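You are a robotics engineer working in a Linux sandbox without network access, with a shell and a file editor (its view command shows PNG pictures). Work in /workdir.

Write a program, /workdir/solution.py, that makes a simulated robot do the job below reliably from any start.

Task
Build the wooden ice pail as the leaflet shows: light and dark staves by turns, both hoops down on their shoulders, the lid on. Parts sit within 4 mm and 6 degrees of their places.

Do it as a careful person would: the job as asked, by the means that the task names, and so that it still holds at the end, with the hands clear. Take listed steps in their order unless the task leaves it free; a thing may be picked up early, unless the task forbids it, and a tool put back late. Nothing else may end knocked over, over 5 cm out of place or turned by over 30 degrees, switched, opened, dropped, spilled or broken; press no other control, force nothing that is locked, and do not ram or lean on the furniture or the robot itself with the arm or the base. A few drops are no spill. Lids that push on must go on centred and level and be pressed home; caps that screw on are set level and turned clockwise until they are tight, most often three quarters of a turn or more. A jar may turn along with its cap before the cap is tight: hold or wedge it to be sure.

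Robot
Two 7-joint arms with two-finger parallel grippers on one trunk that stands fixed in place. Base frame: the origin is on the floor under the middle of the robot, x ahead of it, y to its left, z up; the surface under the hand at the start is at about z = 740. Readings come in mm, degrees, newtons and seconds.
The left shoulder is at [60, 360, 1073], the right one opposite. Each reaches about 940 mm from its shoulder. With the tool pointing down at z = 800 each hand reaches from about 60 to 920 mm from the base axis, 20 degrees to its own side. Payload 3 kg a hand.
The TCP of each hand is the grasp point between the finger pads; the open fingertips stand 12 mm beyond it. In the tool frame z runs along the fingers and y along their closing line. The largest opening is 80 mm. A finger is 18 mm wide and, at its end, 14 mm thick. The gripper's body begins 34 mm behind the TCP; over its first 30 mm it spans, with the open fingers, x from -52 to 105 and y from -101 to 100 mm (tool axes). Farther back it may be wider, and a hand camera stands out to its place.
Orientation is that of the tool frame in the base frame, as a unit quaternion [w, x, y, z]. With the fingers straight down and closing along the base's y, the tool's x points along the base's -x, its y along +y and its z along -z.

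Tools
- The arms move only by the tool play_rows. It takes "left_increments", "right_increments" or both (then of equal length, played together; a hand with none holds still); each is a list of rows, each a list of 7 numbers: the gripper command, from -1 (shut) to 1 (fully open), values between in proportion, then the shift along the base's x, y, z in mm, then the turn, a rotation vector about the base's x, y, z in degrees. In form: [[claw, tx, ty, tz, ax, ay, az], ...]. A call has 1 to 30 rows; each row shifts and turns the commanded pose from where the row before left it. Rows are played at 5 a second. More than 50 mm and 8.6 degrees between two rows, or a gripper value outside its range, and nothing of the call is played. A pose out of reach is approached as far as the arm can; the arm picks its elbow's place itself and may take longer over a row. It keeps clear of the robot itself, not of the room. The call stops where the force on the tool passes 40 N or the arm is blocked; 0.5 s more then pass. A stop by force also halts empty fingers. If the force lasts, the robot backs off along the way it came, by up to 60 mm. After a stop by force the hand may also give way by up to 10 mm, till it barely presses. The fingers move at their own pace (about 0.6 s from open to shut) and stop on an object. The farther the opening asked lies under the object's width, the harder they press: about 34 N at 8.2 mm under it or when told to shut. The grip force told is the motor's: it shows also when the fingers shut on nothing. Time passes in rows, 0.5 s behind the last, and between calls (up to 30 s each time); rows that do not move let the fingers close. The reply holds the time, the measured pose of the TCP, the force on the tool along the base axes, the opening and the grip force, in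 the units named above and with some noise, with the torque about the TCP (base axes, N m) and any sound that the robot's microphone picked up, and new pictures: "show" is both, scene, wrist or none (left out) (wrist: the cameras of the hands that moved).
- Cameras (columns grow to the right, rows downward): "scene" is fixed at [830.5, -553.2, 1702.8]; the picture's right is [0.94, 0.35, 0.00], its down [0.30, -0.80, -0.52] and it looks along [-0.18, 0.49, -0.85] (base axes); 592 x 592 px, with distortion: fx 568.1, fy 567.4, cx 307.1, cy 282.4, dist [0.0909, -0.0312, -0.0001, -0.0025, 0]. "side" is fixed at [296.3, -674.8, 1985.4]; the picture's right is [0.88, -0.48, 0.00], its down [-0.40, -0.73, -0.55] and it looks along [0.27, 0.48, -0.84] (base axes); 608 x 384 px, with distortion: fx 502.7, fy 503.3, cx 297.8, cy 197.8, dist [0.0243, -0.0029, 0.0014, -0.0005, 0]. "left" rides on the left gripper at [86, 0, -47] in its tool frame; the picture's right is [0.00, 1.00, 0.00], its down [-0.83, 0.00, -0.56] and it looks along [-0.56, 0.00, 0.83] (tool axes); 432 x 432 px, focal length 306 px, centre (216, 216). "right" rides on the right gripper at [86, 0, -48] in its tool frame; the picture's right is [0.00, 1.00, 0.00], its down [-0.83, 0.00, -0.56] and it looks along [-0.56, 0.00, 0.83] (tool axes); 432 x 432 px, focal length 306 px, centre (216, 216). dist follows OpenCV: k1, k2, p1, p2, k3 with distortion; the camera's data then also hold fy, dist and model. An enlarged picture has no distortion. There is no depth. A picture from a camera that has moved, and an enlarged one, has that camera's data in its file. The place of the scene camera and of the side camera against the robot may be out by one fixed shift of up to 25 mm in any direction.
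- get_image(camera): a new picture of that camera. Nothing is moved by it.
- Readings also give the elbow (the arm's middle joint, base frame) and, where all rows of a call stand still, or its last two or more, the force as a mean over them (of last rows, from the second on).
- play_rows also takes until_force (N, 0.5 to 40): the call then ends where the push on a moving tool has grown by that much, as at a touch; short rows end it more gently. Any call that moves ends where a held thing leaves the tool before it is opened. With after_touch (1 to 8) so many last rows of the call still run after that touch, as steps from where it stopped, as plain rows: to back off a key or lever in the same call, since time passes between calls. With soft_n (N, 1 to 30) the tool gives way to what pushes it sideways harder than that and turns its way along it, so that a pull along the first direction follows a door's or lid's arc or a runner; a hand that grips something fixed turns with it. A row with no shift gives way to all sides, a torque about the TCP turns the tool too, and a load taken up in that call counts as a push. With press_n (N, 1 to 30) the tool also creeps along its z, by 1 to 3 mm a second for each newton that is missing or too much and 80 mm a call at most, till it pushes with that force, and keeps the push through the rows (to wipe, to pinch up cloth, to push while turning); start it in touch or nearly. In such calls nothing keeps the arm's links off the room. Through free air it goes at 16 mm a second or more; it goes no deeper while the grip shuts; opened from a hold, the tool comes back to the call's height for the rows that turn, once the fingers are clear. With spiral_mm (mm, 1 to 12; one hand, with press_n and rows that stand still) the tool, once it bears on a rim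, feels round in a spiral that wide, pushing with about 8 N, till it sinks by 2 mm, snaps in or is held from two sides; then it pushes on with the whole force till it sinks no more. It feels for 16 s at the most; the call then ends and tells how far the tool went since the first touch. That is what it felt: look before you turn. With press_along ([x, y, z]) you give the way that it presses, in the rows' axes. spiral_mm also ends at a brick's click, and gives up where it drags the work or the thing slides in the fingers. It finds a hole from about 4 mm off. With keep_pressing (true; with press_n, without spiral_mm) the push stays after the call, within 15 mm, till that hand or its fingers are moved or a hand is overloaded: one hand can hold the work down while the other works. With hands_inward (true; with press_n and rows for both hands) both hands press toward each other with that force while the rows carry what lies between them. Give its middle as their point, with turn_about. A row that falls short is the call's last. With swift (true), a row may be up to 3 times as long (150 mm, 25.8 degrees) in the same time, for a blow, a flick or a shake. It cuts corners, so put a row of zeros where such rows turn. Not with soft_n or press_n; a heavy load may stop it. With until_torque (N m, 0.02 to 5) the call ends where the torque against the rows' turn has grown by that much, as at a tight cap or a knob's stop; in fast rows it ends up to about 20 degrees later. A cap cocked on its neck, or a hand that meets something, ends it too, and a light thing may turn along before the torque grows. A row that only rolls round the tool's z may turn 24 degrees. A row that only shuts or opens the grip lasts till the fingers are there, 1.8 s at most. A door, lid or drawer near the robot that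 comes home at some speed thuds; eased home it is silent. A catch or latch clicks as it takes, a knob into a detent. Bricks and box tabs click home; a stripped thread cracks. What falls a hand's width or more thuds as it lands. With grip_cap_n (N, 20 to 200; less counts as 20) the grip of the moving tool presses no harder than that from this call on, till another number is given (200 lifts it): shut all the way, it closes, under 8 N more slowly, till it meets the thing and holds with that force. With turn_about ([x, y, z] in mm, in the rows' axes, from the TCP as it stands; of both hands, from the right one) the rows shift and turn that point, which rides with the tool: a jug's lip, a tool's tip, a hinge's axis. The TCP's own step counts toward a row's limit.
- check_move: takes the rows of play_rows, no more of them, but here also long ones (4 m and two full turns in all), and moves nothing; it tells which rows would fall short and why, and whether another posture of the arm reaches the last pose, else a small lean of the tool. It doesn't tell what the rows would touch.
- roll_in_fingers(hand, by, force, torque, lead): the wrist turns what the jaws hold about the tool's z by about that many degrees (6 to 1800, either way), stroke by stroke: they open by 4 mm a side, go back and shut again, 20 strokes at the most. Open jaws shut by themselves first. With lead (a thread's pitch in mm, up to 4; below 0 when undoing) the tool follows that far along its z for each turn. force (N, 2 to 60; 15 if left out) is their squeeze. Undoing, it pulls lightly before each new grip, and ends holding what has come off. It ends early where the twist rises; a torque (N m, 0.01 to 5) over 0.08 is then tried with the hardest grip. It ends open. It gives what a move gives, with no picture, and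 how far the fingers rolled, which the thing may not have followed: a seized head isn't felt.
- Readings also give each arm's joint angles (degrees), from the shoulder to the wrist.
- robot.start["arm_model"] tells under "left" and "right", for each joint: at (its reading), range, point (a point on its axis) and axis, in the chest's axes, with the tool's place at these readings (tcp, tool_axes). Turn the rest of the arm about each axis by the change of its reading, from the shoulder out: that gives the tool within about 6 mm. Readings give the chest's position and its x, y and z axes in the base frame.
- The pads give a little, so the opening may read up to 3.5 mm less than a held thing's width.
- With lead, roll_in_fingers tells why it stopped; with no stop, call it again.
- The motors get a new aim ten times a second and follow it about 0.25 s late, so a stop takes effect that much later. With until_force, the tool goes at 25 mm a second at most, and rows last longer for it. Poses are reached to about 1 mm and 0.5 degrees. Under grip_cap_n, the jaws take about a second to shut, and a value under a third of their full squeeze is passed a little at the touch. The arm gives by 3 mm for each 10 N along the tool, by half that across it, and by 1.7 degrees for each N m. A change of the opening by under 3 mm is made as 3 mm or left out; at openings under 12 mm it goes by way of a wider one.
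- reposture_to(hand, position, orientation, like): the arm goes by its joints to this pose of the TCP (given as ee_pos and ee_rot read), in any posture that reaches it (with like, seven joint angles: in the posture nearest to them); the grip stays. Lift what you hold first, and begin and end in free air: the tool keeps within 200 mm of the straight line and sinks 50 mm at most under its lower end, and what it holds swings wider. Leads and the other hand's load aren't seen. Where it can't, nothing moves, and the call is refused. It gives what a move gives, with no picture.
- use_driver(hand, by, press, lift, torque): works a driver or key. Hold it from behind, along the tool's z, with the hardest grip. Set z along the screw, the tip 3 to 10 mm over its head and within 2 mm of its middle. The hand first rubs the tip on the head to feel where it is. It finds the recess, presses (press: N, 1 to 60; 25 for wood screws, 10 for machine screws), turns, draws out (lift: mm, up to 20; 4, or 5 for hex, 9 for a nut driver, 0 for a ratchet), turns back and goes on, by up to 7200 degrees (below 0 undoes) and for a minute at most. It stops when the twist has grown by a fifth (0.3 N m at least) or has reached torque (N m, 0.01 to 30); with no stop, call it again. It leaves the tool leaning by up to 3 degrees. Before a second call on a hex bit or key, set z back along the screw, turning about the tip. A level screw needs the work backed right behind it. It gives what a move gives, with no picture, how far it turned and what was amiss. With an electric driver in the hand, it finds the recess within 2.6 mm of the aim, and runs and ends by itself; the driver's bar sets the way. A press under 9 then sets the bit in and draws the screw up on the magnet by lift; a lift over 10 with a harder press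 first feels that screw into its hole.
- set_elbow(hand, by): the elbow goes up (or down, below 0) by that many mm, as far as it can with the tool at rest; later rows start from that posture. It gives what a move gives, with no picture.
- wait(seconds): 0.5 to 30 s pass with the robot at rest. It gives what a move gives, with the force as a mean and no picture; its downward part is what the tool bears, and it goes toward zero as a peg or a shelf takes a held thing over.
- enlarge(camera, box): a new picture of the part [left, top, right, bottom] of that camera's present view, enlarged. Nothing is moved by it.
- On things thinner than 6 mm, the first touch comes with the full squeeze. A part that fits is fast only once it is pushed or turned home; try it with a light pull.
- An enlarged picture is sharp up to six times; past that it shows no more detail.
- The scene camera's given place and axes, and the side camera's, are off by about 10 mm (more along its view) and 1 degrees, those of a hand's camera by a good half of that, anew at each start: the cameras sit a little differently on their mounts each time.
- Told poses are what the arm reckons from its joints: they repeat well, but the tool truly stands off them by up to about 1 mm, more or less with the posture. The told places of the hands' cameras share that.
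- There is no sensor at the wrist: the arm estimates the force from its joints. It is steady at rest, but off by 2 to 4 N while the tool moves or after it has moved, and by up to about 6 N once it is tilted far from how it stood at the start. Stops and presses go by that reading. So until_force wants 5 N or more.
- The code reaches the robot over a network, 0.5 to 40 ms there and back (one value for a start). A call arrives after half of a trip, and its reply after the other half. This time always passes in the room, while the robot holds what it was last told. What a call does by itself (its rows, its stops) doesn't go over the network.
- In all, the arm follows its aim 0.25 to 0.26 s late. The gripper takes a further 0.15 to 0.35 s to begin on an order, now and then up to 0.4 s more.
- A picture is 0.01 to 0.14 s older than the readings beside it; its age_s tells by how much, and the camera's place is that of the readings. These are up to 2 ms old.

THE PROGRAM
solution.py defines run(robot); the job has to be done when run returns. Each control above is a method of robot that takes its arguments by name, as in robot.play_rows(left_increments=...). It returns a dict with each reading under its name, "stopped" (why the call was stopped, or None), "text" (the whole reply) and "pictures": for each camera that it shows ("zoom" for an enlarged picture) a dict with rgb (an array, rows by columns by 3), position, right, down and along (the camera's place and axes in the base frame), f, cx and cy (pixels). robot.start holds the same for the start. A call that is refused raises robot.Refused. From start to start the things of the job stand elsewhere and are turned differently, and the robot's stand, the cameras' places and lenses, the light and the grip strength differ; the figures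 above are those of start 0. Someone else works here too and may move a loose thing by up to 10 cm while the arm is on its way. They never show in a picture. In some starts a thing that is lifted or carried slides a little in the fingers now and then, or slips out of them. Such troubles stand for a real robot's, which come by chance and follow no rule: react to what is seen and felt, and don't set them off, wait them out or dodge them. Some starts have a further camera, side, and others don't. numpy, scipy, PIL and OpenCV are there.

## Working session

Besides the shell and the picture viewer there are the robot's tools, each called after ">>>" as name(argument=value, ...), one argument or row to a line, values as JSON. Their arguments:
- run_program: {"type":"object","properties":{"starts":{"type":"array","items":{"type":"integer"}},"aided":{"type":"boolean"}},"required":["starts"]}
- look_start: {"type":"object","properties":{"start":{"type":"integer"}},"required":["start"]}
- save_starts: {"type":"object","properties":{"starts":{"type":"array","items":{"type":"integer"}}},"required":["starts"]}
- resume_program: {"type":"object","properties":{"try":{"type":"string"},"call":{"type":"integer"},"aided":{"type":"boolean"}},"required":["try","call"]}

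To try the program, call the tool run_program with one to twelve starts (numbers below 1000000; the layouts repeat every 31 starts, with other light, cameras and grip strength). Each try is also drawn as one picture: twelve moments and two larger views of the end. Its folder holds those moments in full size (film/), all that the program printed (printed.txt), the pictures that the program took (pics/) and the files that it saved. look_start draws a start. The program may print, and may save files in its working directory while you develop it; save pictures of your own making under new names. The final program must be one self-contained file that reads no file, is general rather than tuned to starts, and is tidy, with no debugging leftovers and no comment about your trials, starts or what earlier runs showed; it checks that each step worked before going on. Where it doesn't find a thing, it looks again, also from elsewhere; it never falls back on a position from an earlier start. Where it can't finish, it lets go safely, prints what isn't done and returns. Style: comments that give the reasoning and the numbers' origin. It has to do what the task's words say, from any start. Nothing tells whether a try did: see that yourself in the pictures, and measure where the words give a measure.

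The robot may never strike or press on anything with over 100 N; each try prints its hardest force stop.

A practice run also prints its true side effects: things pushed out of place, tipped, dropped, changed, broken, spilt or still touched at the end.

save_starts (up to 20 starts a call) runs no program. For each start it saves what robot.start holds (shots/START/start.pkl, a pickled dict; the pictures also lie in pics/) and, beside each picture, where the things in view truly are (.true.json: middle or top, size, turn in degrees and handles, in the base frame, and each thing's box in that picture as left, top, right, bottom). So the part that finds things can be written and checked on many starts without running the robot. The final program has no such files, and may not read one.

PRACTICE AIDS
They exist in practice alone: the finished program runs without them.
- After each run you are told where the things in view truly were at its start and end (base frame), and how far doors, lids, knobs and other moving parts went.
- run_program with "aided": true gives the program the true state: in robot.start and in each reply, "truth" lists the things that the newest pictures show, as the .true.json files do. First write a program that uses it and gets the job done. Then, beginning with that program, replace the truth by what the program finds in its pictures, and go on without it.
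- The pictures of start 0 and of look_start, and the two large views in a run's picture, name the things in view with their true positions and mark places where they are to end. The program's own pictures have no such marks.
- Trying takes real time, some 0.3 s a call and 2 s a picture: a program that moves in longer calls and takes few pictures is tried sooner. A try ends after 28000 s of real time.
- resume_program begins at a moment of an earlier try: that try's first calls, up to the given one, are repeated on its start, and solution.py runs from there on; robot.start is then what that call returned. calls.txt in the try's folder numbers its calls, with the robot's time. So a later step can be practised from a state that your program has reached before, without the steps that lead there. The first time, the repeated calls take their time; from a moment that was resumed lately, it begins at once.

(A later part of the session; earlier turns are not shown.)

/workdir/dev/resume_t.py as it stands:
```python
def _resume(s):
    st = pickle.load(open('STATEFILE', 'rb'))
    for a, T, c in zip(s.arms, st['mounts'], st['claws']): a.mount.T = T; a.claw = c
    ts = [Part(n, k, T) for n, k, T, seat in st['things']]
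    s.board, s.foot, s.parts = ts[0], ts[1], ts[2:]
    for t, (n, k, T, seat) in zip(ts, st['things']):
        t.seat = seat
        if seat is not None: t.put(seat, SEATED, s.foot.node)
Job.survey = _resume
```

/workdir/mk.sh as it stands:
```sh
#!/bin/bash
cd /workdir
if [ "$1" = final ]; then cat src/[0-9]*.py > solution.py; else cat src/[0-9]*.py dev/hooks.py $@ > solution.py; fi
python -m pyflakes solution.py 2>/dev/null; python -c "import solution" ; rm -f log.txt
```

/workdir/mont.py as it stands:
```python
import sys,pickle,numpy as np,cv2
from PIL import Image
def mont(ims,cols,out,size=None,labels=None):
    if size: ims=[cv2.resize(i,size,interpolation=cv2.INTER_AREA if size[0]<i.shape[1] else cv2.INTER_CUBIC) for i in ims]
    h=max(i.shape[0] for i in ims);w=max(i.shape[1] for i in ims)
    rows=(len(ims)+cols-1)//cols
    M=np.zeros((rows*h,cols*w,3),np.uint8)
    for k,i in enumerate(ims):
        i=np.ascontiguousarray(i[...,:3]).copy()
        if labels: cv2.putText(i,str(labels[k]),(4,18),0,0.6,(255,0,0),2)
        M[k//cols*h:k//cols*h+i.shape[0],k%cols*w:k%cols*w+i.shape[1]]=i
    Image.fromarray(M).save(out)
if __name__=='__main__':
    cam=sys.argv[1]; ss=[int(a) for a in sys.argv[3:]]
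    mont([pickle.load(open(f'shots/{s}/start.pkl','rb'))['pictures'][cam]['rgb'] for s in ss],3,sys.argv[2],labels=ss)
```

>>> run_program(
  starts=[51,60,33,47,57,36,46,35,37,59,58,44],
)

```text
start 51: the program ran to its end; ended at 795 s after 527 calls; force stops 0; side effects: none; picture: runs/022_start51/film.png
truly, at the start (base frame, mm): pail foot middle [797.0, -4.0, 764.0], turned 69.0 degrees; light stave middle [618.0, 75.0, 804.0], turned -91.0 degrees; dark stave middle [615.0, -135.0, 804.0], turned -91.0 degrees; light stave middle [619.0, 158.0, 804.0], turned -91.0 degrees; dark stave middle [614.0, -218.0, 804.0], turned -91.0 degrees; light stave middle [620.0, 241.0, 804.0], turned -91.0 degrees; dark stave middle [613.0, -301.0, 804.0], turned -91.0 degrees; light stave middle [621.0, 324.0, 804.0], turned -91.0 degrees; dark stave middle [612.0, -384.0, 804.0], turned -91.0 degrees; black hoop middle [763.0, 364.0, 757.0], turned -31.0 degrees; brass hoop middle [789.0, -400.0, 755.0], turned 109.0 degrees; steel liner middle [743.0, 169.0, 801.0], turned -138.0 degrees; drain plate middle [708.0, -196.0, 793.0], turned -91.0 degrees; pail lid middle [857.0, -198.0, 770.0], turned 84.0 degrees; grey work board middle [732.0, -31.0, 750.0], turned -91.0 degrees; door lever middle [389.0, 622.0, 1021.0], turned to -0.0 degrees (shut 0.0, open 40.0)
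truly, at the end (base frame, mm): pail foot middle [730.0, -20.0, 764.0], turned 59.0 degrees; light stave middle [674.0, -34.0, 814.0], turned -76.0 degrees; dark stave middle [680.0, 10.0, 814.0], turned -121.0 degrees; light stave middle [715.0, 37.0, 814.0], turned -165.0 degrees; dark stave middle [701.0, -70.0, 814.0], turned -31.0 degrees; light stave middle [745.0, -76.0, 814.0], turned 15.0 degrees; dark stave middle [781.0, -50.0, 814.0], turned 59.0 degrees; light stave middle [787.0, -5.0, 814.0], turned 104.0 degrees; dark stave middle [760.0, 31.0, 814.0], turned 150.0 degrees; black hoop middle [731.0, -20.0, 811.0], turned 14.0 degrees; brass hoop middle [731.0, -19.0, 851.0], turned -166.0 degrees; steel liner middle [730.0, -19.0, 831.0], turned -137.0 degrees; drain plate middle [731.0, -19.0, 827.0], turned -75.0 degrees; pail lid middle [729.0, -18.0, 897.0], turned 69.0 degrees; door lever middle [389.0, 622.0, 1021.0], turned to -0.0 degrees (shut 0.0, open 40.0)
truly, parts that move: door lever turns from 0 (shut) to 40 (open) degrees: -0 at the start, -0 to -0 on the way, -0 at the end
The pail is built.
calls 527 pics 113 robot time 792.5 real 936 cpu 97 elbows 431.0 -433.0

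start 60: the program ran to its end; ended at 936 s after 596 calls; force stops 0; side effects: none; picture: runs/022_start60/film.png
truly, at the start (base frame, mm): pail foot middle [773.0, -28.0, 764.0], turned -90.0 degrees; light stave middle [628.0, 78.0, 804.0], turned -90.0 degrees; dark stave middle [627.0, -132.0, 804.0], turned -90.0 degrees; light stave middle [629.0, 161.0, 804.0], turned -90.0 degrees; dark stave middle [627.0, -215.0, 804.0], turned -90.0 degrees; light stave middle [629.0, 244.0, 804.0], turned -90.0 degrees; dark stave middle [627.0, -298.0, 804.0], turned -90.0 degrees; light stave middle [629.0, 327.0, 804.0], turned -90.0 degrees; dark stave middle [626.0, -381.0, 804.0], turned -90.0 degrees; black hoop middle [813.0, 323.0, 757.0], turned -70.0 degrees; brass hoop middle [791.0, -390.0, 755.0], turned 111.0 degrees; steel liner middle [824.0, 132.0, 801.0], turned -90.0 degrees; drain plate middle [713.0, -222.0, 793.0], turned -104.0 degrees; pail lid middle [845.0, -186.0, 770.0], turned -90.0 degrees; grey work board middle [743.0, -28.0, 750.0], turned -90.0 degrees
truly, at the end (base frame, mm): pail foot middle [725.0, -25.0, 764.0], turned -76.0 degrees; light stave middle [669.0, -39.0, 814.0], turned -77.0 degrees; dark stave middle [676.0, 5.0, 814.0], turned -122.0 degrees; light stave middle [712.0, 31.0, 814.0], turned -167.0 degrees; dark stave middle [695.0, -75.0, 814.0], turned -32.0 degrees; light stave middle [782.0, -11.0, 814.0], turned 104.0 degrees; dark stave middle [775.0, -56.0, 814.0], turned 59.0 degrees; light stave middle [739.0, -82.0, 814.0], turned 14.0 degrees; dark stave middle [756.0, 24.0, 814.0], turned 149.0 degrees; black hoop middle [726.0, -26.0, 811.0], turned 13.0 degrees;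 brass hoop middle [726.0, -26.0, 851.0], turned 14.0 degrees; steel liner middle [726.0, -25.0, 831.0], turned -101.0 degrees; drain plate middle [725.0, -25.0, 827.0], turned -118.0 degrees; pail lid middle [726.0, -26.0, 897.0], turned -102.0 degrees
Setback: the liner is not where it was.
Setback: the left arm was stopped on its way: stopped in row 8 (left hand): the held thing left the tool; the commanded pose is now the measured one.
The pail is built.
calls 596 pics 128 robot time 932.9 real 1477 cpu 266 elbows 422.2 -432.2

start 33: the program ran to its end; ended at 795 s after 526 calls; force stops 0; side effects: none; picture: runs/022_start33/film.png
truly, at the start (base frame, mm): pail foot middle [761.0, -19.0, 764.0], turned -91.0 degrees; light stave middle [618.0, 89.0, 804.0], turned -91.0 degrees; dark stave middle [613.0, -121.0, 804.0], turned -91.0 degrees; light stave middle [619.0, 172.0, 804.0], turned -91.0 degrees; dark stave middle [612.0, -204.0, 804.0], turned -91.0 degrees; light stave middle [621.0, 255.0, 804.0], turned -91.0 degrees; dark stave middle [610.0, -287.0, 804.0], turned -91.0 degrees; light stave middle [623.0, 338.0, 804.0], turned -91.0 degrees; dark stave middle [608.0, -370.0, 804.0], turned -91.0 degrees; black hoop middle [781.0, 334.0, 757.0], turned -64.0 degrees; brass hoop middle [767.0, -401.0, 755.0], turned 116.0 degrees; steel liner middle [860.0, 143.0, 801.0], turned -98.0 degrees; drain plate middle [705.0, -183.0, 793.0], turned -91.0 degrees; pail lid middle [830.0, -178.0, 770.0], turned -91.0 degrees; door lever middle [389.0, 622.0, 1021.0], turned to -0.0 degrees (shut 0.0, open 40.0); grey work board middle [731.0, -18.0, 750.0], turned -91.0 degrees
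truly, at the end (base frame, mm): pail foot middle [728.0, -20.0, 764.0], turned -78.0 degrees; light stave middle [671.0, -32.0, 814.0], turned -78.0 degrees; dark stave middle [679.0, 12.0, 814.0], turned -123.0 degrees; light stave middle [715.0, 38.0, 814.0], turned -168.0 degrees; dark stave middle [696.0, -69.0, 814.0], turned -33.0 degrees; light stave middle [740.0, -77.0, 814.0], turned 12.0 degrees; dark stave middle [777.0, -52.0, 814.0], turned 57.0 degrees; light stave middle [785.0, -7.0, 814.0], turned 102.0 degrees; dark stave middle [759.0, 30.0, 814.0], turned 147.0 degrees; black hoop middle [727.0, -19.0, 811.0], turned -78.0 degrees; brass hoop middle [729.0, -20.0, 851.0], turned 102.0 degrees; steel liner middle [728.0, -19.0, 831.0], turned -102.0 degrees; drain plate middle [730.0, -20.0, 827.0], turned -62.0 degrees; pail lid middle [728.0, -20.0, 897.0], turned -79.0 degrees; door lever middle [389.0, 622.0, 1021.0], turned to -0.0 degrees (shut 0.0, open 40.0)
truly, parts that move: door lever turns from 0 (shut) to 40 (open) degrees: -0 at the start, -0 to -0 on the way, -0 at the end
The pail is built.
calls 526 pics 113 robot time 792.8 real 976 cpu 96 elbows 460.9 -432.0

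start 47: the program ran to its end; ended at 891 s after 581 calls; force stops 0; side effects: none; picture: runs/022_start47/film.png
truly, at the start (base frame, mm): pail foot middle [782.0, -26.0, 764.0], turned -89.0 degrees; light stave middle [634.0, 75.0, 804.0], turned -89.0 degrees; dark stave middle [640.0, -134.0, 804.0], turned -89.0 degrees; light stave middle [632.0, 158.0, 804.0], turned -89.0 degrees; dark stave middle [642.0, -217.0, 804.0], turned -89.0 degrees; light stave middle [630.0, 241.0, 804.0], turned -89.0 degrees; dark stave middle [644.0, -300.0, 804.0], turned -89.0 degrees; light stave middle [628.0, 324.0, 804.0], turned -89.0 degrees; dark stave middle [646.0, -383.0, 804.0], turned -89.0 degrees; black hoop middle [786.0, 342.0, 757.0], turned 136.0 degrees; brass hoop middle [817.0, -390.0, 755.0], turned 25.0 degrees; steel liner middle [753.0, 153.0, 801.0], turned 33.0 degrees; drain plate middle [735.0, -192.0, 793.0], turned -89.0 degrees; pail lid middle [858.0, -182.0, 770.0], turned -89.0 degrees; door lever middle [389.0, 622.0, 1021.0], turned to -0.0 degrees (shut 0.0, open 40.0); grey work board middle [753.0, -27.0, 750.0], turned -89.0 degrees
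truly, at the end (base frame, mm): pail foot middle [719.0, -25.0, 764.0], turned -79.0 degrees; light stave middle [661.0, -36.0, 814.0], turned -79.0 degrees; dark stave middle [671.0, 8.0, 814.0], turned -124.0 degrees; light stave middle [708.0, 33.0, 814.0], turned -169.0 degrees; dark stave middle [686.0, -73.0, 814.0], turned -34.0 degrees; light stave middle [730.0, -82.0, 814.0], turned 11.0 degrees; dark stave middle [767.0, -57.0, 814.0], turned 56.0 degrees; light stave middle [776.0, -14.0, 814.0], turned 101.0 degrees; dark stave middle [751.0, 24.0, 814.0], turned 146.0 degrees; black hoop middle [719.0, -26.0, 811.0], turned -169.0 degrees; brass hoop middle [719.0, -25.0, 851.0], turned 11.0 degrees; steel liner middle [719.0, -25.0, 831.0], turned 41.0 degrees; drain plate middle [719.0, -25.0, 827.0], turned -117.0 degrees; pail lid middle [719.0, -25.0, 897.0], turned -78.0 degrees; door lever middle [389.0, 622.0, 1021.0], turned to -0.0 degrees (shut 0.0, open 40.0)
truly, parts that move: door lever turns from 0 (shut) to 40 (open) degrees: -0 at the start, -0 to -0 on the way, -0 at the end
Setback: the brass hoop did not come up: stopped in row 6 (right hand): the held thing left the tool; the commanded pose is now the measured one.
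The pail is built.
calls 581 pics 124 robot time 888.2 real 1160 cpu 144 elbows 428.0 -436.0

start 57: the program ran to its end; ended at 832 s after 550 calls; force stops 0; side effects: none; picture: runs/022_start57/film.png
truly, at the start (base frame, mm): pail foot middle [770.0, -28.0, 764.0], turned -90.0 degrees; light stave middle [625.0, 77.0, 804.0], turned -90.0 degrees; dark stave middle [625.0, -133.0, 804.0], turned -90.0 degrees; light stave middle [625.0, 160.0, 804.0], turned -90.0 degrees; dark stave middle [625.0, -216.0, 804.0], turned -90.0 degrees; light stave middle [625.0, 243.0, 804.0], turned -90.0 degrees; dark stave middle [625.0, -299.0, 804.0], turned -90.0 degrees; light stave middle [625.0, 326.0, 804.0], turned -90.0 degrees; dark stave middle [625.0, -382.0, 804.0], turned -90.0 degrees; black hoop middle [796.0, 341.0, 757.0], turned -73.0 degrees; brass hoop middle [806.0, -402.0, 755.0], turned 48.0 degrees; steel liner middle [849.0, 141.0, 801.0], turned 83.0 degrees; drain plate middle [718.0, -193.0, 793.0], turned -90.0 degrees; pail lid middle [842.0, -186.0, 770.0], turned -90.0 degrees; door lever middle [389.0, 622.0, 1021.0], turned to -0.0 degrees (shut 0.0, open 40.0); grey work board middle [740.0, -28.0, 750.0], turned -90.0 degrees
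truly, at the end (base frame, mm): pail foot middle [722.0, -28.0, 764.0], turned -76.0 degrees; light stave middle [665.0, -42.0, 814.0], turned -76.0 degrees; dark stave middle [672.0, 2.0, 814.0], turned -121.0 degrees; light stave middle [708.0, 29.0, 814.0], turned -166.0 degrees; dark stave middle [692.0, -78.0, 814.0], turned -32.0 degrees; light stave middle [736.0, -85.0, 814.0], turned 14.0 degrees; dark stave middle [772.0, -58.0, 814.0], turned 59.0 degrees; light stave middle [779.0, -14.0, 814.0], turned 104.0 degrees; dark stave middle [752.0, 22.0, 814.0], turned 149.0 degrees; black hoop middle [722.0, -28.0, 811.0], turned 104.0 degrees; brass hoop middle [721.0, -28.0, 851.0], turned 104.0 degrees; steel liner middle [722.0, -27.0, 831.0], turned 106.0 degrees; drain plate middle [722.0, -28.0, 827.0], turned -65.0 degrees; pail lid middle [722.0, -28.0, 897.0], turned -75.0 degrees; door lever middle [389.0, 622.0, 1021.0], turned to -0.0 degrees (shut 0.0, open 40.0)
truly, parts that move: door lever turns from 0 (shut) to 40 (open) degrees: -0 at the start, -0 to -0 on the way, -0 at the end
The pail is built.
calls 550 pics 117 robot time 829.3 real 1010 cpu 102 elbows 370.0 -431.9

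start 36: the program ran to its end; ended at 975 s after 607 calls; force stops 0; side effects: none; picture: runs/022_start36/film.png
truly, at the start (base frame, mm): pail foot middle [767.0, -71.0, 764.0], turned -91.0 degrees; light stave middle [623.0, 35.0, 804.0], turned -91.0 degrees; dark stave middle [621.0, -175.0, 804.0], turned -91.0 degrees; light stave middle [623.0, 118.0, 804.0], turned -91.0 degrees; dark stave middle [620.0, -258.0, 804.0], turned -91.0 degrees; light stave middle [624.0, 201.0, 804.0], turned -91.0 degrees; dark stave middle [619.0, -341.0, 804.0], turned -91.0 degrees; light stave middle [625.0, 284.0, 804.0], turned -91.0 degrees; dark stave middle [619.0, -424.0, 804.0], turned -91.0 degrees; black hoop middle [811.0, 268.0, 757.0], turned 90.0 degrees; brass hoop middle [789.0, -424.0, 755.0], turned -148.0 degrees; steel liner middle [826.0, 103.0, 801.0], turned 17.0 degrees; drain plate middle [714.0, -236.0, 793.0], turned -91.0 degrees; pail lid middle [838.0, -230.0, 770.0], turned -91.0 degrees; grey work board middle [737.0, -71.0, 750.0], turned -91.0 degrees; door lever middle [389.0, 572.0, 1021.0], turned to -0.0 degrees (shut 0.0, open 40.0)
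truly, at the end (base frame, mm): pail foot middle [694.0, -70.0, 764.0], turned -82.0 degrees; light stave middle [636.0, -78.0, 814.0], turned -81.0 degrees; dark stave middle [647.0, -35.0, 814.0], turned -127.0 degrees; light stave middle [685.0, -12.0, 814.0], turned -172.0 degrees; dark stave middle [659.0, -117.0, 814.0], turned -37.0 degrees; light stave middle [703.0, -128.0, 814.0], turned 8.0 degrees; dark stave middle [729.0, -23.0, 814.0], turned 143.0 degrees; light stave middle [752.0, -61.0, 814.0], turned 98.0 degrees; dark stave middle [741.0, -104.0, 814.0], turned 53.0 degrees; black hoop middle [694.0, -70.0, 811.0], turned 98.0 degrees; brass hoop middle [695.0, -70.0, 851.0], turned -82.0 degrees; steel liner middle [694.0, -70.0, 831.0], turned 21.0 degrees; drain plate middle [695.0, -70.0, 827.0], turned -88.0 degrees; pail lid middle [695.0, -70.0, 897.0], turned -78.0 degrees; door lever middle [389.0, 572.0, 1021.0], turned to -0.0 degrees (shut 0.0, open 40.0)
truly, parts that move: door lever turns from 0 (shut) to 40 (open) degrees: -0 at the start, -0 to -0 on the way, -0 at the end
Setback: the left arm was stopped on its way: stopped in row 4 (left hand): the held thing left the tool; the commanded pose is now the measured one.
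Setback: the lid is not where it was.
The pail is built.
calls 607 pics 133 robot time 972.9 real 1403 cpu 249 elbows 412.9 -496.1

start 46: the program ran to its end; ended at 958 s after 610 calls; force stops 0; side effects: none; picture: runs/022_start46/film.png
truly, at the start (base frame, mm): pail foot middle [779.0, -81.0, 764.0], turned -91.0 degrees; light stave middle [635.0, 26.0, 804.0], turned -91.0 degrees; dark stave middle [632.0, -184.0, 804.0], turned -91.0 degrees; light stave middle [636.0, 109.0, 804.0], turned -91.0 degrees; dark stave middle [630.0, -267.0, 804.0], turned -91.0 degrees; light stave middle [638.0, 192.0, 804.0], turned -91.0 degrees; dark stave middle [629.0, -350.0, 804.0], turned -91.0 degrees; light stave middle [639.0, 275.0, 804.0], turned -91.0 degrees; dark stave middle [627.0, -433.0, 804.0], turned -91.0 degrees; black hoop middle [813.0, 298.0, 757.0], turned 27.0 degrees; brass hoop middle [771.0, -413.0, 755.0], turned -126.0 degrees; steel liner middle [759.0, 92.0, 801.0], turned 6.0 degrees; drain plate middle [597.0, -80.0, 793.0], turned 154.0 degrees; pail lid middle [848.0, -240.0, 770.0], turned -91.0 degrees; grey work board middle [749.0, -81.0, 750.0], turned -91.0 degrees
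truly, at the end (base frame, mm): pail foot middle [693.0, -79.0, 764.0], turned -83.0 degrees; light stave middle [635.0, -87.0, 814.0], turned -82.0 degrees; dark stave middle [646.0, -44.0, 814.0], turned -128.0 degrees; light stave middle [684.0, -21.0, 814.0], turned -173.0 degrees; dark stave middle [657.0, -126.0, 814.0], turned -38.0 degrees; light stave middle [700.0, -137.0, 814.0], turned 8.0 degrees; dark stave middle [728.0, -33.0, 814.0], turned 142.0 degrees; light stave middle [751.0, -72.0, 814.0], turned 98.0 degrees; dark stave middle [739.0, -115.0, 814.0], turned 52.0 degrees; black hoop middle [693.0, -80.0, 811.0], turned 7.0 degrees; brass hoop middle [692.0, -80.0, 851.0], turned -173.0 degrees; steel liner middle [692.0, -80.0, 831.0], turned 15.0 degrees; drain plate middle [692.0, -80.0, 827.0], turned 139.0 degrees; pail lid middle [693.0, -80.0, 897.0], turned -85.0 degrees
Setback: the liner is not where it was.
The pail is built.
calls 610 pics 129 robot time 955.1 real 1376 cpu 210 elbows 419.1 -492.1

start 35: the program ran to its end; ended at 831 s after 548 calls; force stops 0; side effects: none; picture: runs/022_start35/film.png
truly, at the start (base frame, mm): pail foot middle [765.0, -86.0, 764.0], turned -93.0 degrees; light stave middle [624.0, 25.0, 804.0], turned -93.0 degrees; dark stave middle [615.0, -184.0, 804.0], turned -93.0 degrees; light stave middle [628.0, 108.0, 804.0], turned -93.0 degrees; dark stave middle [611.0, -267.0, 804.0], turned -93.0 degrees; light stave middle [632.0, 191.0, 804.0], turned -93.0 degrees; dark stave middle [607.0, -350.0, 804.0], turned -93.0 degrees; light stave middle [636.0, 274.0, 804.0], turned -93.0 degrees; dark stave middle [603.0, -433.0, 804.0], turned -93.0 degrees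; black hoop middle [774.0, 280.0, 757.0], turned -111.0 degrees; brass hoop middle [791.0, -426.0, 755.0], turned -103.0 degrees; steel liner middle [776.0, 91.0, 801.0], turned 178.0 degrees; drain plate middle [705.0, -249.0, 793.0], turned -93.0 degrees; pail lid middle [829.0, -248.0, 770.0], turned -93.0 degrees; grey work board middle [735.0, -85.0, 750.0], turned -93.0 degrees; door lever middle [389.0, 572.0, 1021.0], turned to -0.0 degrees (shut 0.0, open 40.0)
truly, at the end (base frame, mm): pail foot middle [684.0, -82.0, 764.0], turned -84.0 degrees; light stave middle [626.0, -88.0, 814.0], turned -84.0 degrees; dark stave middle [639.0, -45.0, 814.0], turned -129.0 degrees; light stave middle [678.0, -24.0, 814.0], turned -174.0 degrees; dark stave middle [647.0, -127.0, 814.0], turned -39.0 degrees; light stave middle [691.0, -140.0, 814.0], turned 7.0 degrees; dark stave middle [721.0, -36.0, 814.0], turned 141.0 degrees; light stave middle [743.0, -76.0, 814.0], turned 96.0 degrees; dark stave middle [730.0, -118.0, 814.0], turned 51.0 degrees; black hoop middle [685.0, -81.0, 811.0], turned 97.0 degrees; brass hoop middle [684.0, -82.0, 851.0], turned -83.0 degrees; steel liner middle [685.0, -81.0, 831.0], turned -180.0 degrees; drain plate middle [684.0, -81.0, 827.0], turned -85.0 degrees; pail lid middle [685.0, -82.0, 897.0], turned -86.0 degrees; door lever middle [389.0, 572.0, 1021.0], turned to -0.0 degrees (shut 0.0, open 40.0)
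truly, parts that move: door lever turns from 0 (shut) to 40 (open) degrees: -0 at the start, -0 to -0 on the way, -0 at the end
The pail is built.
calls 548 pics 117 robot time 828.3 real 1031 cpu 100 elbows 372.1 -492.1

start 37: the program ran to its end; ended at 740 s after 413 calls; force stops 0; side effects: none; picture: runs/022_start37/film.png
truly, at the start (base frame, mm): pail foot middle [808.0, -78.0, 764.0], turned -90.0 degrees; light stave middle [663.0, 28.0, 804.0], turned -90.0 degrees; dark stave middle [662.0, -182.0, 804.0], turned -90.0 degrees; light stave middle [663.0, 111.0, 804.0], turned -90.0 degrees; dark stave middle [662.0, -265.0, 804.0], turned -90.0 degrees; light stave middle [663.0, 194.0, 804.0], turned -90.0 degrees; dark stave middle [662.0, -348.0, 804.0], turned -90.0 degrees; light stave middle [663.0, 277.0, 804.0], turned -90.0 degrees; dark stave middle [662.0, -431.0, 804.0], turned -90.0 degrees; black hoop middle [842.0, 318.0, 757.0], turned -141.0 degrees; brass hoop middle [818.0, -412.0, 755.0], turned 137.0 degrees; steel liner middle [858.0, 82.0, 801.0], turned -90.0 degrees; drain plate middle [756.0, -242.0, 793.0], turned -90.0 degrees; pail lid middle [880.0, -236.0, 770.0], turned -90.0 degrees; grey work board middle [778.0, -78.0, 750.0], turned -90.0 degrees; door lever middle [439.0, 572.0, 1021.0], turned to -0.0 degrees (shut 0.0, open 40.0)
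truly, at the end (base frame, mm): pail foot middle [711.0, -67.0, 764.0], turned -82.0 degrees; light stave middle [651.0, -75.0, 814.0], turned -82.0 degrees; dark stave middle [664.0, -32.0, 814.0], turned -127.0 degrees; light stave middle [703.0, -9.0, 814.0], turned -172.0 degrees; dark stave middle [675.0, -114.0, 814.0], turned -37.0 degrees; light stave middle [720.0, -125.0, 814.0], turned 8.0 degrees; dark stave middle [710.0, -72.0, 806.0], turned -90.0 degrees; light stave middle [771.0, -58.0, 814.0], turned 98.0 degrees; dark stave middle [662.0, -431.0, 804.0], turned -90.0 degrees; black hoop middle [842.0, 318.0, 757.0], turned -141.0 degrees; brass hoop middle [818.0, -412.0, 755.0], turned 137.0 degrees; steel liner middle [858.0, 82.0, 801.0], turned -90.0 degrees; drain plate middle [755.0, -242.0, 793.0], turned -90.0 degrees; pail lid middle [880.0, -236.0, 770.0], turned -90.0 degrees; door lever middle [439.0, 572.0, 1021.0], turned to -0.0 degrees (shut 0.0, open 40.0)
truly, parts that move: door lever turns from 0 (shut) to 40 (open) degrees: -0 at the start, -0 to -0 on the way, -0 at the end; door turns from 0 (shut) to 100 (open) degrees: 0 at the start, 0 to 0 on the way, 0 at the end
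Setback: the right arm was stopped on its way: stopped in row 6 (right hand): the held thing left the tool; the commanded pose is now the measured one.
Setback: the second hand missed the dark stave.
Not finished: the dark stave is not found.  Not on the pail: dark stave, dark stave, black hoop, brass hoop, liner, drain plate, lid
calls 413 pics 89 robot time 739.6 real 1742 cpu 688 elbows 402.9 -413.1

start 59: the program ran to its end; ended at 837 s after 552 calls; force stops 0; side effects: none; picture: runs/022_start59/film.png
truly, at the start (base frame, mm): pail foot middle [820.0, -28.0, 764.0], turned -90.0 degrees; light stave middle [675.0, 77.0, 804.0], turned -90.0 degrees; dark stave middle [674.0, -133.0, 804.0], turned -90.0 degrees; light stave middle [675.0, 160.0, 804.0], turned -90.0 degrees; dark stave middle [674.0, -216.0, 804.0], turned -90.0 degrees; light stave middle [675.0, 243.0, 804.0], turned -90.0 degrees; dark stave middle [674.0, -299.0, 804.0], turned -90.0 degrees; light stave middle [675.0, 326.0, 804.0], turned -90.0 degrees; dark stave middle [674.0, -382.0, 804.0], turned -90.0 degrees; black hoop middle [812.0, 335.0, 757.0], turned 28.0 degrees; brass hoop middle [814.0, -388.0, 755.0], turned 77.0 degrees; steel liner middle [870.0, 132.0, 801.0], turned -90.0 degrees; drain plate middle [644.0, -21.0, 793.0], turned 92.0 degrees; pail lid middle [834.0, -215.0, 770.0], turned 170.0 degrees; grey work board middle [790.0, -28.0, 750.0], turned -90.0 degrees
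truly, at the end (base frame, mm): pail foot middle [723.0, -27.0, 764.0], turned -77.0 degrees; light stave middle [665.0, -40.0, 814.0], turned -77.0 degrees; dark stave middle [673.0, 4.0, 814.0], turned -122.0 degrees; light stave middle [710.0, 30.0, 814.0], turned -167.0 degrees; dark stave middle [691.0, -76.0, 814.0], turned -32.0 degrees; light stave middle [736.0, -84.0, 814.0], turned 13.0 degrees; dark stave middle [773.0, -57.0, 814.0], turned 58.0 degrees; light stave middle [780.0, -13.0, 814.0], turned 103.0 degrees; dark stave middle [753.0, 23.0, 814.0], turned 148.0 degrees; black hoop middle [723.0, -27.0, 811.0], turned -77.0 degrees; brass hoop middle [722.0, -27.0, 851.0], turned 103.0 degrees; steel liner middle [723.0, -27.0, 831.0], turned -100.0 degrees; drain plate middle [723.0, -27.0, 827.0], turned 104.0 degrees; pail lid middle [723.0, -26.0, 897.0], turned -177.0 degrees; door lever middle [439.0, 622.0, 1021.0], turned to -0.0 degrees (shut 0.0, open 40.0)
truly, parts that move: door lever turns from 0 (shut) to 40 (open) degrees: -0 at the start, -0 to -0 on the way, -0 at the end
The pail is built.
calls 552 pics 117 robot time 834.0 real 1047 cpu 102 elbows 412.0 -425.1

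start 58: the program ran to its end; ended at 851 s after 543 calls; force stops 0; side effects: none; picture: runs/022_start58/film.png
truly, at the start (base frame, mm): pail foot middle [787.0, 72.0, 764.0], turned -22.0 degrees; light stave middle [625.0, 177.0, 804.0], turned -90.0 degrees; dark stave middle [625.0, -33.0, 804.0], turned -90.0 degrees; light stave middle [625.0, 260.0, 804.0], turned -90.0 degrees; dark stave middle [625.0, -116.0, 804.0], turned -90.0 degrees; light stave middle [625.0, 343.0, 804.0], turned -90.0 degrees; dark stave middle [625.0, -199.0, 804.0], turned -90.0 degrees; light stave middle [625.0, 426.0, 804.0], turned -90.0 degrees; dark stave middle [625.0, -282.0, 804.0], turned -90.0 degrees; black hoop middle [793.0, 468.0, 757.0], turned 44.0 degrees; brass hoop middle [806.0, -302.0, 755.0], turned -13.0 degrees; steel liner middle [816.0, 259.0, 801.0], turned 91.0 degrees; drain plate middle [718.0, -93.0, 793.0], turned -90.0 degrees; pail lid middle [847.0, -100.0, 770.0], turned -7.0 degrees; grey work board middle [740.0, 72.0, 750.0], turned -90.0 degrees
truly, at the end (base frame, mm): pail foot middle [711.0, 50.0, 764.0], turned -14.0 degrees; light stave middle [661.0, 19.0, 814.0], turned -59.0 degrees; dark stave middle [655.0, 63.0, 814.0], turned -104.0 degrees; light stave middle [681.0, 100.0, 814.0], turned -149.0 degrees; dark stave middle [697.0, -7.0, 814.0], turned -14.0 degrees; light stave middle [742.0, 0.0, 814.0], turned 31.0 degrees; dark stave middle [724.0, 106.0, 814.0], turned 166.0 degrees; light stave middle [761.0, 80.0, 814.0], turned 121.0 degrees; dark stave middle [768.0, 35.0, 814.0], turned 77.0 degrees; black hoop middle [711.0, 49.0, 811.0], turned -58.0 degrees; brass hoop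 middle [710.0, 49.0, 851.0], turned 122.0 degrees; steel liner middle [712.0, 49.0, 831.0], turned 100.0 degrees; drain plate middle [711.0, 49.0, 827.0], turned -93.0 degrees; pail lid middle [712.0, 49.0, 897.0], turned -14.0 degrees; door lever middle [389.0, 722.0, 1021.0], turned to -0.0 degrees (shut 0.0, open 40.0)
truly, parts that move: door lever turns from 0 (shut) to 40 (open) degrees: -0 at the start, -0 to -0 on the way, -0 at the end
Setback: a part has come off the pail.
The pail is built.
calls 543 pics 121 robot time 848.0 real 1535 cpu 341 elbows 439.0 -420.2

start 44: the program ran to its end; ended at 801 s after 523 calls; force stops 0; side effects: none; picture: runs/022_start44/film.png
truly, at the start (base frame, mm): pail foot middle [765.0, -30.0, 764.0], turned -90.0 degrees; light stave middle [619.0, 74.0, 804.0], turned -90.0 degrees; dark stave middle [621.0, -136.0, 804.0], turned -90.0 degrees; light stave middle [618.0, 157.0, 804.0], turned -90.0 degrees; dark stave middle [621.0, -219.0, 804.0], turned -90.0 degrees; light stave middle [617.0, 240.0, 804.0], turned -90.0 degrees; dark stave middle [622.0, -302.0, 804.0], turned -90.0 degrees; light stave middle [617.0, 323.0, 804.0], turned -90.0 degrees; dark stave middle [623.0, -385.0, 804.0], turned -90.0 degrees; black hoop middle [807.0, 353.0, 757.0], turned -29.0 degrees; brass hoop middle [758.0, -382.0, 755.0], turned -85.0 degrees; steel liner middle [716.0, 165.0, 801.0], turned 28.0 degrees; drain plate middle [715.0, -195.0, 793.0], turned -90.0 degrees; pail lid middle [839.0, -187.0, 770.0], turned -90.0 degrees; grey work board middle [735.0, -30.0, 750.0], turned -90.0 degrees
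truly, at the end (base frame, mm): pail foot middle [720.0, -29.0, 764.0], turned -81.0 degrees; light stave middle [662.0, -38.0, 814.0], turned -81.0 degrees; dark stave middle [672.0, 5.0, 814.0], turned -126.0 degrees; light stave middle [710.0, 28.0, 814.0], turned -171.0 degrees; dark stave middle [685.0, -76.0, 814.0], turned -36.0 degrees; light stave middle [729.0, -87.0, 814.0], turned 9.0 degrees; dark stave middle [768.0, -62.0, 814.0], turned 54.0 degrees; light stave middle [778.0, -19.0, 814.0], turned 99.0 degrees; dark stave middle [754.0, 19.0, 814.0], turned 145.0 degrees; black hoop middle [720.0, -29.0, 811.0], turned 9.0 degrees; brass hoop middle [720.0, -29.0, 851.0], turned -171.0 degrees; steel liner middle [721.0, -30.0, 831.0], turned 30.0 degrees; drain plate middle [719.0, -28.0, 827.0], turned -82.0 degrees; pail lid middle [720.0, -29.0, 897.0], turned -82.0 degrees; door lever middle [389.0, 622.0, 1021.0], turned to -0.0 degrees (shut 0.0, open 40.0)
truly, parts that move: door lever turns from 0 (shut) to 40 (open) degrees: -0 at the start, -0 to -0 on the way, -0 at the end
The pail is built.
calls 523 pics 113 robot time 798.1 real 965 cpu 98 elbows 423.1 -433.9
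```

```bash
cd /workdir; grep -n "SETBACK" runs/022_start37/log.txt | cut -c1-150; awk '/SETBACK/{f=1} f' runs/022_start37/log.txt | grep -v "^\[.*\] *\(light\|dark\|black\|brass\|liner\|lid\|drain\|board\|foot\)" | cut -c1-230 | head -50; echo; grep -B6 -A6 "SETBACK" runs/022_start58/log.txt | cut -c1-200
```

```text
106:[ 288 t 436.1]    SETBACK in lift the right arm was stopped on its way: stopped in row 6 (right hand): the held thing left the tool; the commanded
137:[ 342 t 546.0]     SETBACK in hand_over the second hand missed the dark stave []
[ 288 t 436.1]    SETBACK in lift the right arm was stopped on its way: stopped in row 6 (right hand): the held thing left the tool; the commanded pose is now the measured one []
[ 295 t 445.4] hands free
[ 313 t 469.0]  PARTS li 0.83/200 li 0.77/156 li 0.79/190 li 0.86/135 da 0.78/146 da 0.77/217
[ 313 t 469.0]  again dark stave found [ 592.62 -349.04  747.53] lean 109 xz -0.95 [0.85, 0.85, 0.85, 0.7, 0.68, 0.65]
[ 313 t 469.0] === add dark stave
[ 313 t 469.0]   RESCUE dark stave [ 643.03 -348.76  771.87  146.27   -0.28 -104.18] lean 109
[ 315 t 469.0]    plan dark stave right cost 7.6 slot -9 [ 643.03 -348.76] yaw 0>0 tilt 4>4 stretch 477 477 []
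[ 319 t 503.9]     look dark stave True [ 642.53 -348.55  773.06  146.5     0.26 -103.74] [0.74, 0.63, 0.32, 0.42, 0.65]
[ 323 t 511.4]     look dark stave True [ 643.07 -348.43  772.08  146.83    0.92 -103.9 ] [0.75, 0.55, 0.28, 0.31, 0.77]
[ 326 t 516.4]     STOP  row 8 (right hand): the force on the tool changed by as much as  [1.0, -0.4, 3.5] [625.7, -348.2, 761.7] w 73.0 []
[ 327 t 518.0]    took dark stave w 51.8 f 31.7 inhand [-0.68  0.39 -0.64  0.19 -0.19 -0.09] [] F [0.8, -0.4, 2.1]
[ 329 t 522.5]    hand over from right [  3.32   0.06  18.82 109.58  -0.   142.8 ] to [  8.1   0.  101.5 180.   -0.    0. ]
[ 331 t 527.1]     swung right True [688.18 -67.58 961.4 ] [42.0, 33.9, -32.7, 100.2, 81.0, 68.7, 58.6] [262.9, -236.0, 1297.0]
[ 334 t 531.9]     swung left True [ 688.62   87.27 1024.74] [10.3, 23.4, 3.5, 101.7, 61.7, 59.3, -112.4] [257.0, 318.9, 1329.9]
[ 337 t 532.9]     check held True [-0.91  0.19 -0.16  2.46  0.04  0.8 ] [0.57, 0.56, 0.57] w 51.6
[ 340 t 539.7]     STOP  row 1 (right hand): the held thing left the tool; the commanded  [2.6, -2.2, 1.0] [689.4, 1.0, 957.0] w 7.6 [290.1, 284.9, 1292.0] [15.5, 33.4, 7.4, 96.3, 64.4, 49.9, -111.5] ['heard: thud']
[ 342 t 546.0]     SETBACK in hand_over the second hand missed the dark stave []
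[ 343 t 546.7]  put back
[ 344 t 547.5]   plan none dark stave
[ 344 t 547.5]   plan none dark stave
[ 344 t 547.5]   plan none dark stave
[ 348 t 555.1]   swung right True [ 625.7  -348.2   989.44] [43.4, 8.9, -43.0, 124.2, 9.0, 45.1, -5.8] [178.1, -326.0, 1376.0]
[ 357 t 575.9] hands free
[ 375 t 600.9]  PARTS li 0.75/214 li 0.76/145 li 0.87/188 li 0.78/140 da 0.73/133 da 0.82/207
[ 375 t 600.9]  again dark stave LOST [ 592.82 -348.5   747.1 ] lean 109 xz -0.94 [0.42, 0.42, 0.42, 0.42, 0.42, 0.41]
[ 393 t 654.6]  PARTS li 0.84/238 li 0.82/238 li 0.83/164 li 0.76/199 da 0.76/246 da 0.79/191
[ 393 t 654.6]  again dark stave LOST [ 592.82 -348.5   747.1 ] lean 109 xz -0.94 [0.5, 0.49, 0.47, 0.47, 0.47, 0.47]
[ 411 t 708.1]  PARTS li 0.76/162 li 0.70/73 li 0.81/181 li 0.64/91 da 0.58/66 da 0.75/189
[ 411 t 708.1]  again dark stave LOST [ 592.82 -348.5   747.1 ] lean 109 xz -0.94 [0.42, 0.42, 0.41, 0.41, 0.39, 0.39]
[ 413 t 739.6] hands free

[ 390 t 595.4]   took brass hoop w 15.6 f 26.0 inhand [-1.24  0.14  0.07 -0.19  0.08  0.02] [] F [0.4, 2.4, 1.6]
[ 396 t 605.8]    meas True off [-2.13 -0.5  50.39  0.23  0.03 -0.27] inhand [-0.62  0.1  -0.29 -0.15  0.03  0.06] foot [711.15  49.2  748.76  31.47] [0.89, 0.79, 0.78, 0.4] F [0.5, 2.4, -1.1]
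[ 401 t 611.5]    meas True off [-1.43 -0.36 28.31  0.04  0.05  0.11] inhand [-1.    0.13 -0.03 -0.16 -0.13  0.08] foot [711.26  49.21 748.39  31.47] [0.89, 0.79, 0.79, 0.79] F [0.4, 0.7, -1.4]
[ 406 t 620.8]    STOP  row 8 (right hand): the force on the tool changed by as much as  [0.1, 2.2, 1.4] [750.0, -14.4, 857.6] w 15.6 []
[ 406 t 620.8]   lower True off [-0.72 -0.41  0.56  0.    0.19  0.14] F [0.1, 2.2, 1.4] [-0.34, -0.18, 0.25]
[ 414 t 630.6]    PARTS li 0.81/108 li 0.20/54 li 0.92/82 li 0.87/101 da 0.80/102 da 0.74/97 da 0.89/92 da 0.80/63 br 0.77/205 bl 0.71/200
[ 414 t 630.6]    SETBACK in inspect a part has come off the pail []
[ 416 t 634.4] hands free
[ 434 t 657.8]  PARTS li 0.74/87 li 0.79/105 li 0.78/111 da 0.77/96 da 0.81/103 da 0.79/101 da 0.81/75 br 0.78/337 bl 0.81/357
[ 434 t 657.8]  again light stave found [680.37 100.12 814.1 ] lean 1 xz 0.01 [0.55, 0.54, 0.47, 0.39, 0.38, 0.38]
[ 434 t 657.8] board [739.84  72.41 748.35   0.02   0.11  -0.02]
[ 434 t 657.8] foot [711.25  50.15 748.46   0.06  -0.08  31.39]
[ 434 t 657.8] light stave [ 666.73   23.18  758.31    0.16   -0.19 -148.53]
```

View /workdir/runs/022_start37/film.png

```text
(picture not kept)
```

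```bash
cd /workdir && sed -n '325,343p' runs/022_start37/calls.txt | cut -c1-260; ls runs/022_start37/ | grep -E "o03[0-9][0-9]|o04" | tr '\n' ' '; cat m.py rs.sh; python m.py 022_start37 2 600 336 337
```

```text
325 514.2 s play_rows
326 516.4 s play_rows
327 518.0 s play_rows
328 519.7 s play_rows
329 522.5 s play_rows
330 523.8 s play_rows
331 527.1 s reposture_to
332 528.5 s play_rows
333 529.6 s play_rows
334 531.9 s reposture_to
335 532.9 s wait
336 532.9 s get_image
337 532.9 s enlarge
338 535.2 s play_rows
339 538.6 s play_rows
340 539.7 s play_rows
341 541.1 s play_rows
342 546.0 s play_rows
343 546.7 s play_rows
o0301_survey.jpg o0305_survey.jpg o0308_survey.jpg o0310_survey.jpg o0313_survey.jpg o0319_look.jpg o0323_look.jpg o0336_held.jpg o0337_held.jpg o0360_survey.jpg o0363_survey.jpg o0367_survey.jpg o0370_survey.jpg o0372_survey.jpg o0375_survey.jpg o0378_survey.jpg o0381_survey.jpg o0385_survey.jpg o0388_survey.jpg o0390_survey.jpg o0393_survey.jpg o0396_survey.jpg o0399_survey.jpg o0403_survey.jpg o0406_survey.jpg o0408_survey.jpg o0411_survey.jpg import sys,glob; sys.path.insert(0,'/workdir')
from mont import *
run=sys.argv[1]; cols=int(sys.argv[2]); sz=int(sys.argv[3])
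fs=[(glob.glob(f'/workdir/runs/{run}*/o{int(n):04d}_*.jpg') or glob.glob(f'/workdir/runs/{run}*/pics/{int(n):03d}_*.png'))[0] if n.isdigit() else glob.glob(f'/workdir/runs/{run}*/{n}*')[0] for n in sys.argv[4:]]
mont([np.array(Image.open(f).convert('RGB')) for f in fs],cols,'/workdir/v/a.png',size=(sz,sz),labels=sys.argv[4:])
#!/bin/bash
# rs.sh RUN CALL [extra]
cd /workdir; f=$(printf "/workdir/runs/$1/state%04d.pkl" $2)
python - "$f" <<'PY'
import sys,pickle,base64
b=base64.b64encode(open(sys.argv[1],'rb').read()).decode()
s=open('/workdir/dev/resume_t.py').read().replace("pickle.load(open('STATEFILE', 'rb'))",f"pickle.loads(__import__('base64').b64decode('{b}'))")
open('/workdir/dev/resume.py','w').write(s)
PY
./mk.sh dev/resume.py $3
```

View /workdir/v/a.png

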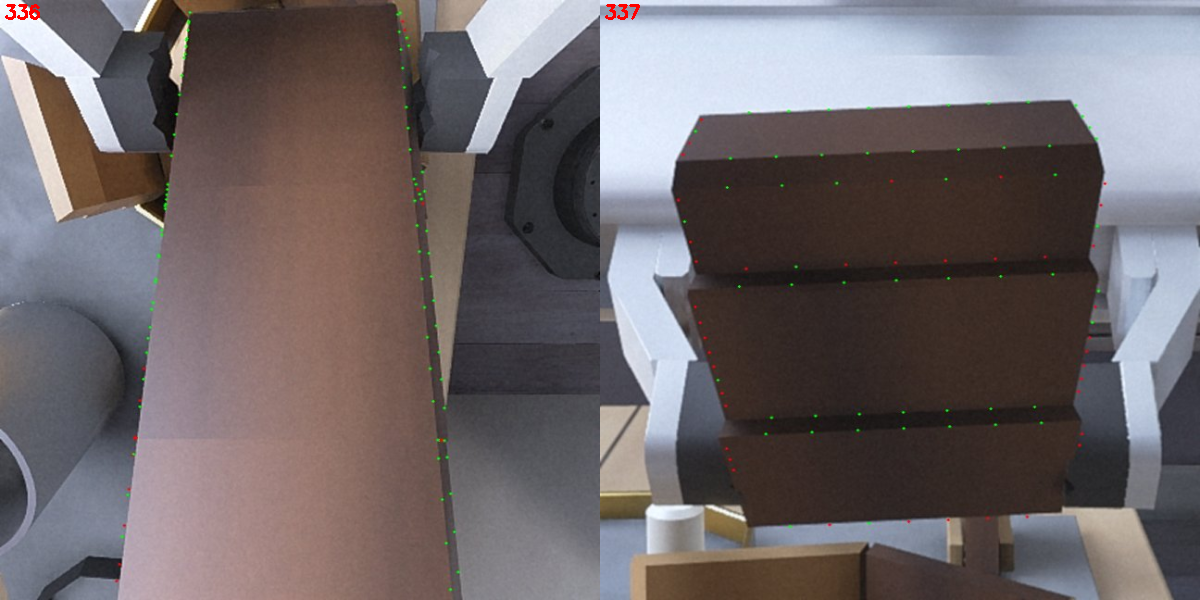

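```bash
cd /workdir && cp solution.py /tmp/sol022.py && cat > solution.py <<'EOF'
import cv2, numpy as np
def run(robot):
    def shot(tag):
        ims=[robot.get_image(camera=c)['pictures'][c]['rgb'] for c in ('left','right')]
        cv2.imwrite(tag+'.png',np.hstack(ims)[::-1,::-1,::-1])
    def say(r): print({k:r[k] for k in r if any(w in k for w in ('width','force','ee_pos','torque'))},r.get('stopped'))
    say(robot.start); shot('a')
    for k,w in enumerate((60,54,50,46,0)):
        say(robot.play_rows(left_increments=[[w/40-1,0,0,0,0,0,0]])); shot('b%d'%k)
    raise SystemError('probe only')
EOF
```

```text
(no output)
```

>>> resume_program(
  try="022_start37",
  call=339,
)

```text
start 37: the program crashed; ended at 544 s after 17 calls; force stops 0; side effects: none; picture: runs/023_start37/film.png
truly, at the start (base frame, mm): pail foot middle [808.0, -78.0, 764.0], turned -90.0 degrees; light stave middle [663.0, 28.0, 804.0], turned -90.0 degrees; dark stave middle [662.0, -182.0, 804.0], turned -90.0 degrees; light stave middle [663.0, 111.0, 804.0], turned -90.0 degrees; dark stave middle [662.0, -265.0, 804.0], turned -90.0 degrees; light stave middle [663.0, 194.0, 804.0], turned -90.0 degrees; dark stave middle [662.0, -348.0, 804.0], turned -90.0 degrees; light stave middle [663.0, 277.0, 804.0], turned -90.0 degrees; dark stave middle [662.0, -431.0, 804.0], turned -90.0 degrees; black hoop middle [842.0, 318.0, 757.0], turned -141.0 degrees; brass hoop middle [818.0, -412.0, 755.0], turned 137.0 degrees; steel liner middle [858.0, 82.0, 801.0], turned -90.0 degrees; drain plate middle [756.0, -242.0, 793.0], turned -90.0 degrees; pail lid middle [880.0, -236.0, 770.0], turned -90.0 degrees; grey work board middle [778.0, -78.0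, 750.0], turned -90.0 degrees; door lever middle [439.0, 572.0, 1021.0], turned to -0.0 degrees (shut 0.0, open 40.0)
truly, at the end (base frame, mm): pail foot middle [711.0, -67.0, 764.0], turned -82.0 degrees; light stave middle [653.0, -75.0, 814.0], turned -82.0 degrees; dark stave middle [664.0, -32.0, 814.0], turned -127.0 degrees; light stave middle [703.0, -6.0, 814.0], turned -172.0 degrees; dark stave middle [676.0, -113.0, 814.0], turned -37.0 degrees; light stave middle [720.0, -125.0, 814.0], turned 8.0 degrees; dark stave middle [722.0, -32.0, 830.0], turned -157.0 degrees; light stave middle [769.0, -58.0, 814.0], turned 99.0 degrees; dark stave middle [662.0, -431.0, 804.0], turned -90.0 degrees; black hoop middle [842.0, 318.0, 757.0], turned -141.0 degrees; brass hoop middle [818.0, -412.0, 755.0], turned 137.0 degrees; steel liner middle [858.0, 82.0, 801.0], turned -90.0 degrees; drain plate middle [755.0, -242.0, 793.0], turned -90.0 degrees; pail lid middle [880.0, -236.0, 770.0], turned -90.0 degrees; grey work board middle [778.0, -78.0, 750.0], turned -90.0 degrees; ice pail leaflet middle [1130.0, -65.0, 873.0], turned -93.0 degrees
truly, parts that move: door lever turns from 0 (shut) to 40 (open) degrees: -0 at the start, -0 to -0 on the way, -0 at the end; door turns from 0 (shut) to 100 (open) degrees: 0 at the start, 0 to 0 on the way, 0 at the end
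e': [0.02, 0.28, -0.13], 'left_grip_width': 60.0, 'left_finger_force': 0.0, 'right_ee_pos': [688.4, -67.8, 911.1], 'right_contact_force': [-0.2, -1.8, 2.9], 'right_mean force': [-0.2, -1.8, 2.93], 'right_wrist_torque': [-0.25, -0.08, -0.18], 'right_grip_width': 51.6, 'right_finger_force': 31.8} None
{'left_ee_pos': [690.2, 0.9, 957.0], 'left_contact_force': [1.4, -1.3, -0.9], 'left_mean force': [1.39, -1.3, -0.86], 'left_wrist_torque': [0.0, 0.26, -0.15], 'left_grip_width': 54.0, 'left_finger_force': 0.0, 'right_ee_pos': [688.4, -67.8, 911.1], 'right_contact_force': [-0.2, -1.8, 2.8], 'right_mean force': [-0.22, -1.78, 2.87], 'right_wrist_torque': [-0.24, -0.07, -0.17], 'right_grip_width': 51.6, 'right_finger_force': 31.9} None
{'left_ee_pos': [690.2, 1.0, 957.2], 'left_contact_force': [1.3, -1.2, -1.0], 'left_mean force': [1.37, -1.23, -0.97], 'left_wrist_torque': [-0.03, 0.26, -0.14], 'left_grip_width': 50.0, 'left_finger_force': 0.1, 'right_ee_pos': [688.2, -67.7, 911.4], 'right_contact_force': [-0.9, -1.5, 2.8], 'right_mean force': [-0.4, -1.65, 2.89], 'right_wrist_torque': [-0.22, -0.08, -0.26], 'right_grip_width': 36.2, 'right_finger_force': 0.1} stopped in row 1 (right hand): the held thing left the tool; the commanded pose is now the measured one
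{'left_ee_pos': [690.4, 0.8, 957.0], 'left_contact_force': [1.4, -1.2, -1.1], 'left_mean force': [1.39, -1.24, -1.09], 'left_wrist_torque': [-0.04, 0.27, -0.13], 'left_grip_width': 46.0, 'left_finger_force': 0.1, 'right_ee_pos': [688.3, -67.7, 911.4], 'right_contact_force': [-0.2, -1.3, 2.9], 'right_mean force': [-0.26, -1.34, 2.89], 'right_wrist_torque': [-0.19, -0.06, -0.12], 'right_grip_width': 0.0, 'right_finger_force': 23.1} None
{'left_ee_pos': [690.4, 0.8, 957.1], 'left_contact_force': [1.4, -1.2, -1.1], 'left_mean force': [1.39, -1.23, -1.09], 'left_wrist_torque': [-0.04, 0.26, -0.13], 'left_grip_width': 0.0, 'left_finger_force': 25.0, 'right_ee_pos': [688.3, -67.7, 911.4], 'right_contact_force': [-0.3, -1.3, 2.9], 'right_mean force': [-0.2, -1.34, 2.9], 'right_wrist_torque': [-0.2, -0.07, -0.13], 'right_grip_width': 0.0, 'right_finger_force': 22.5} None
Traceback (most recent call last):
  File "solution.py", line 10, in run
    raise SystemError('probe only')
SystemError: probe only
```

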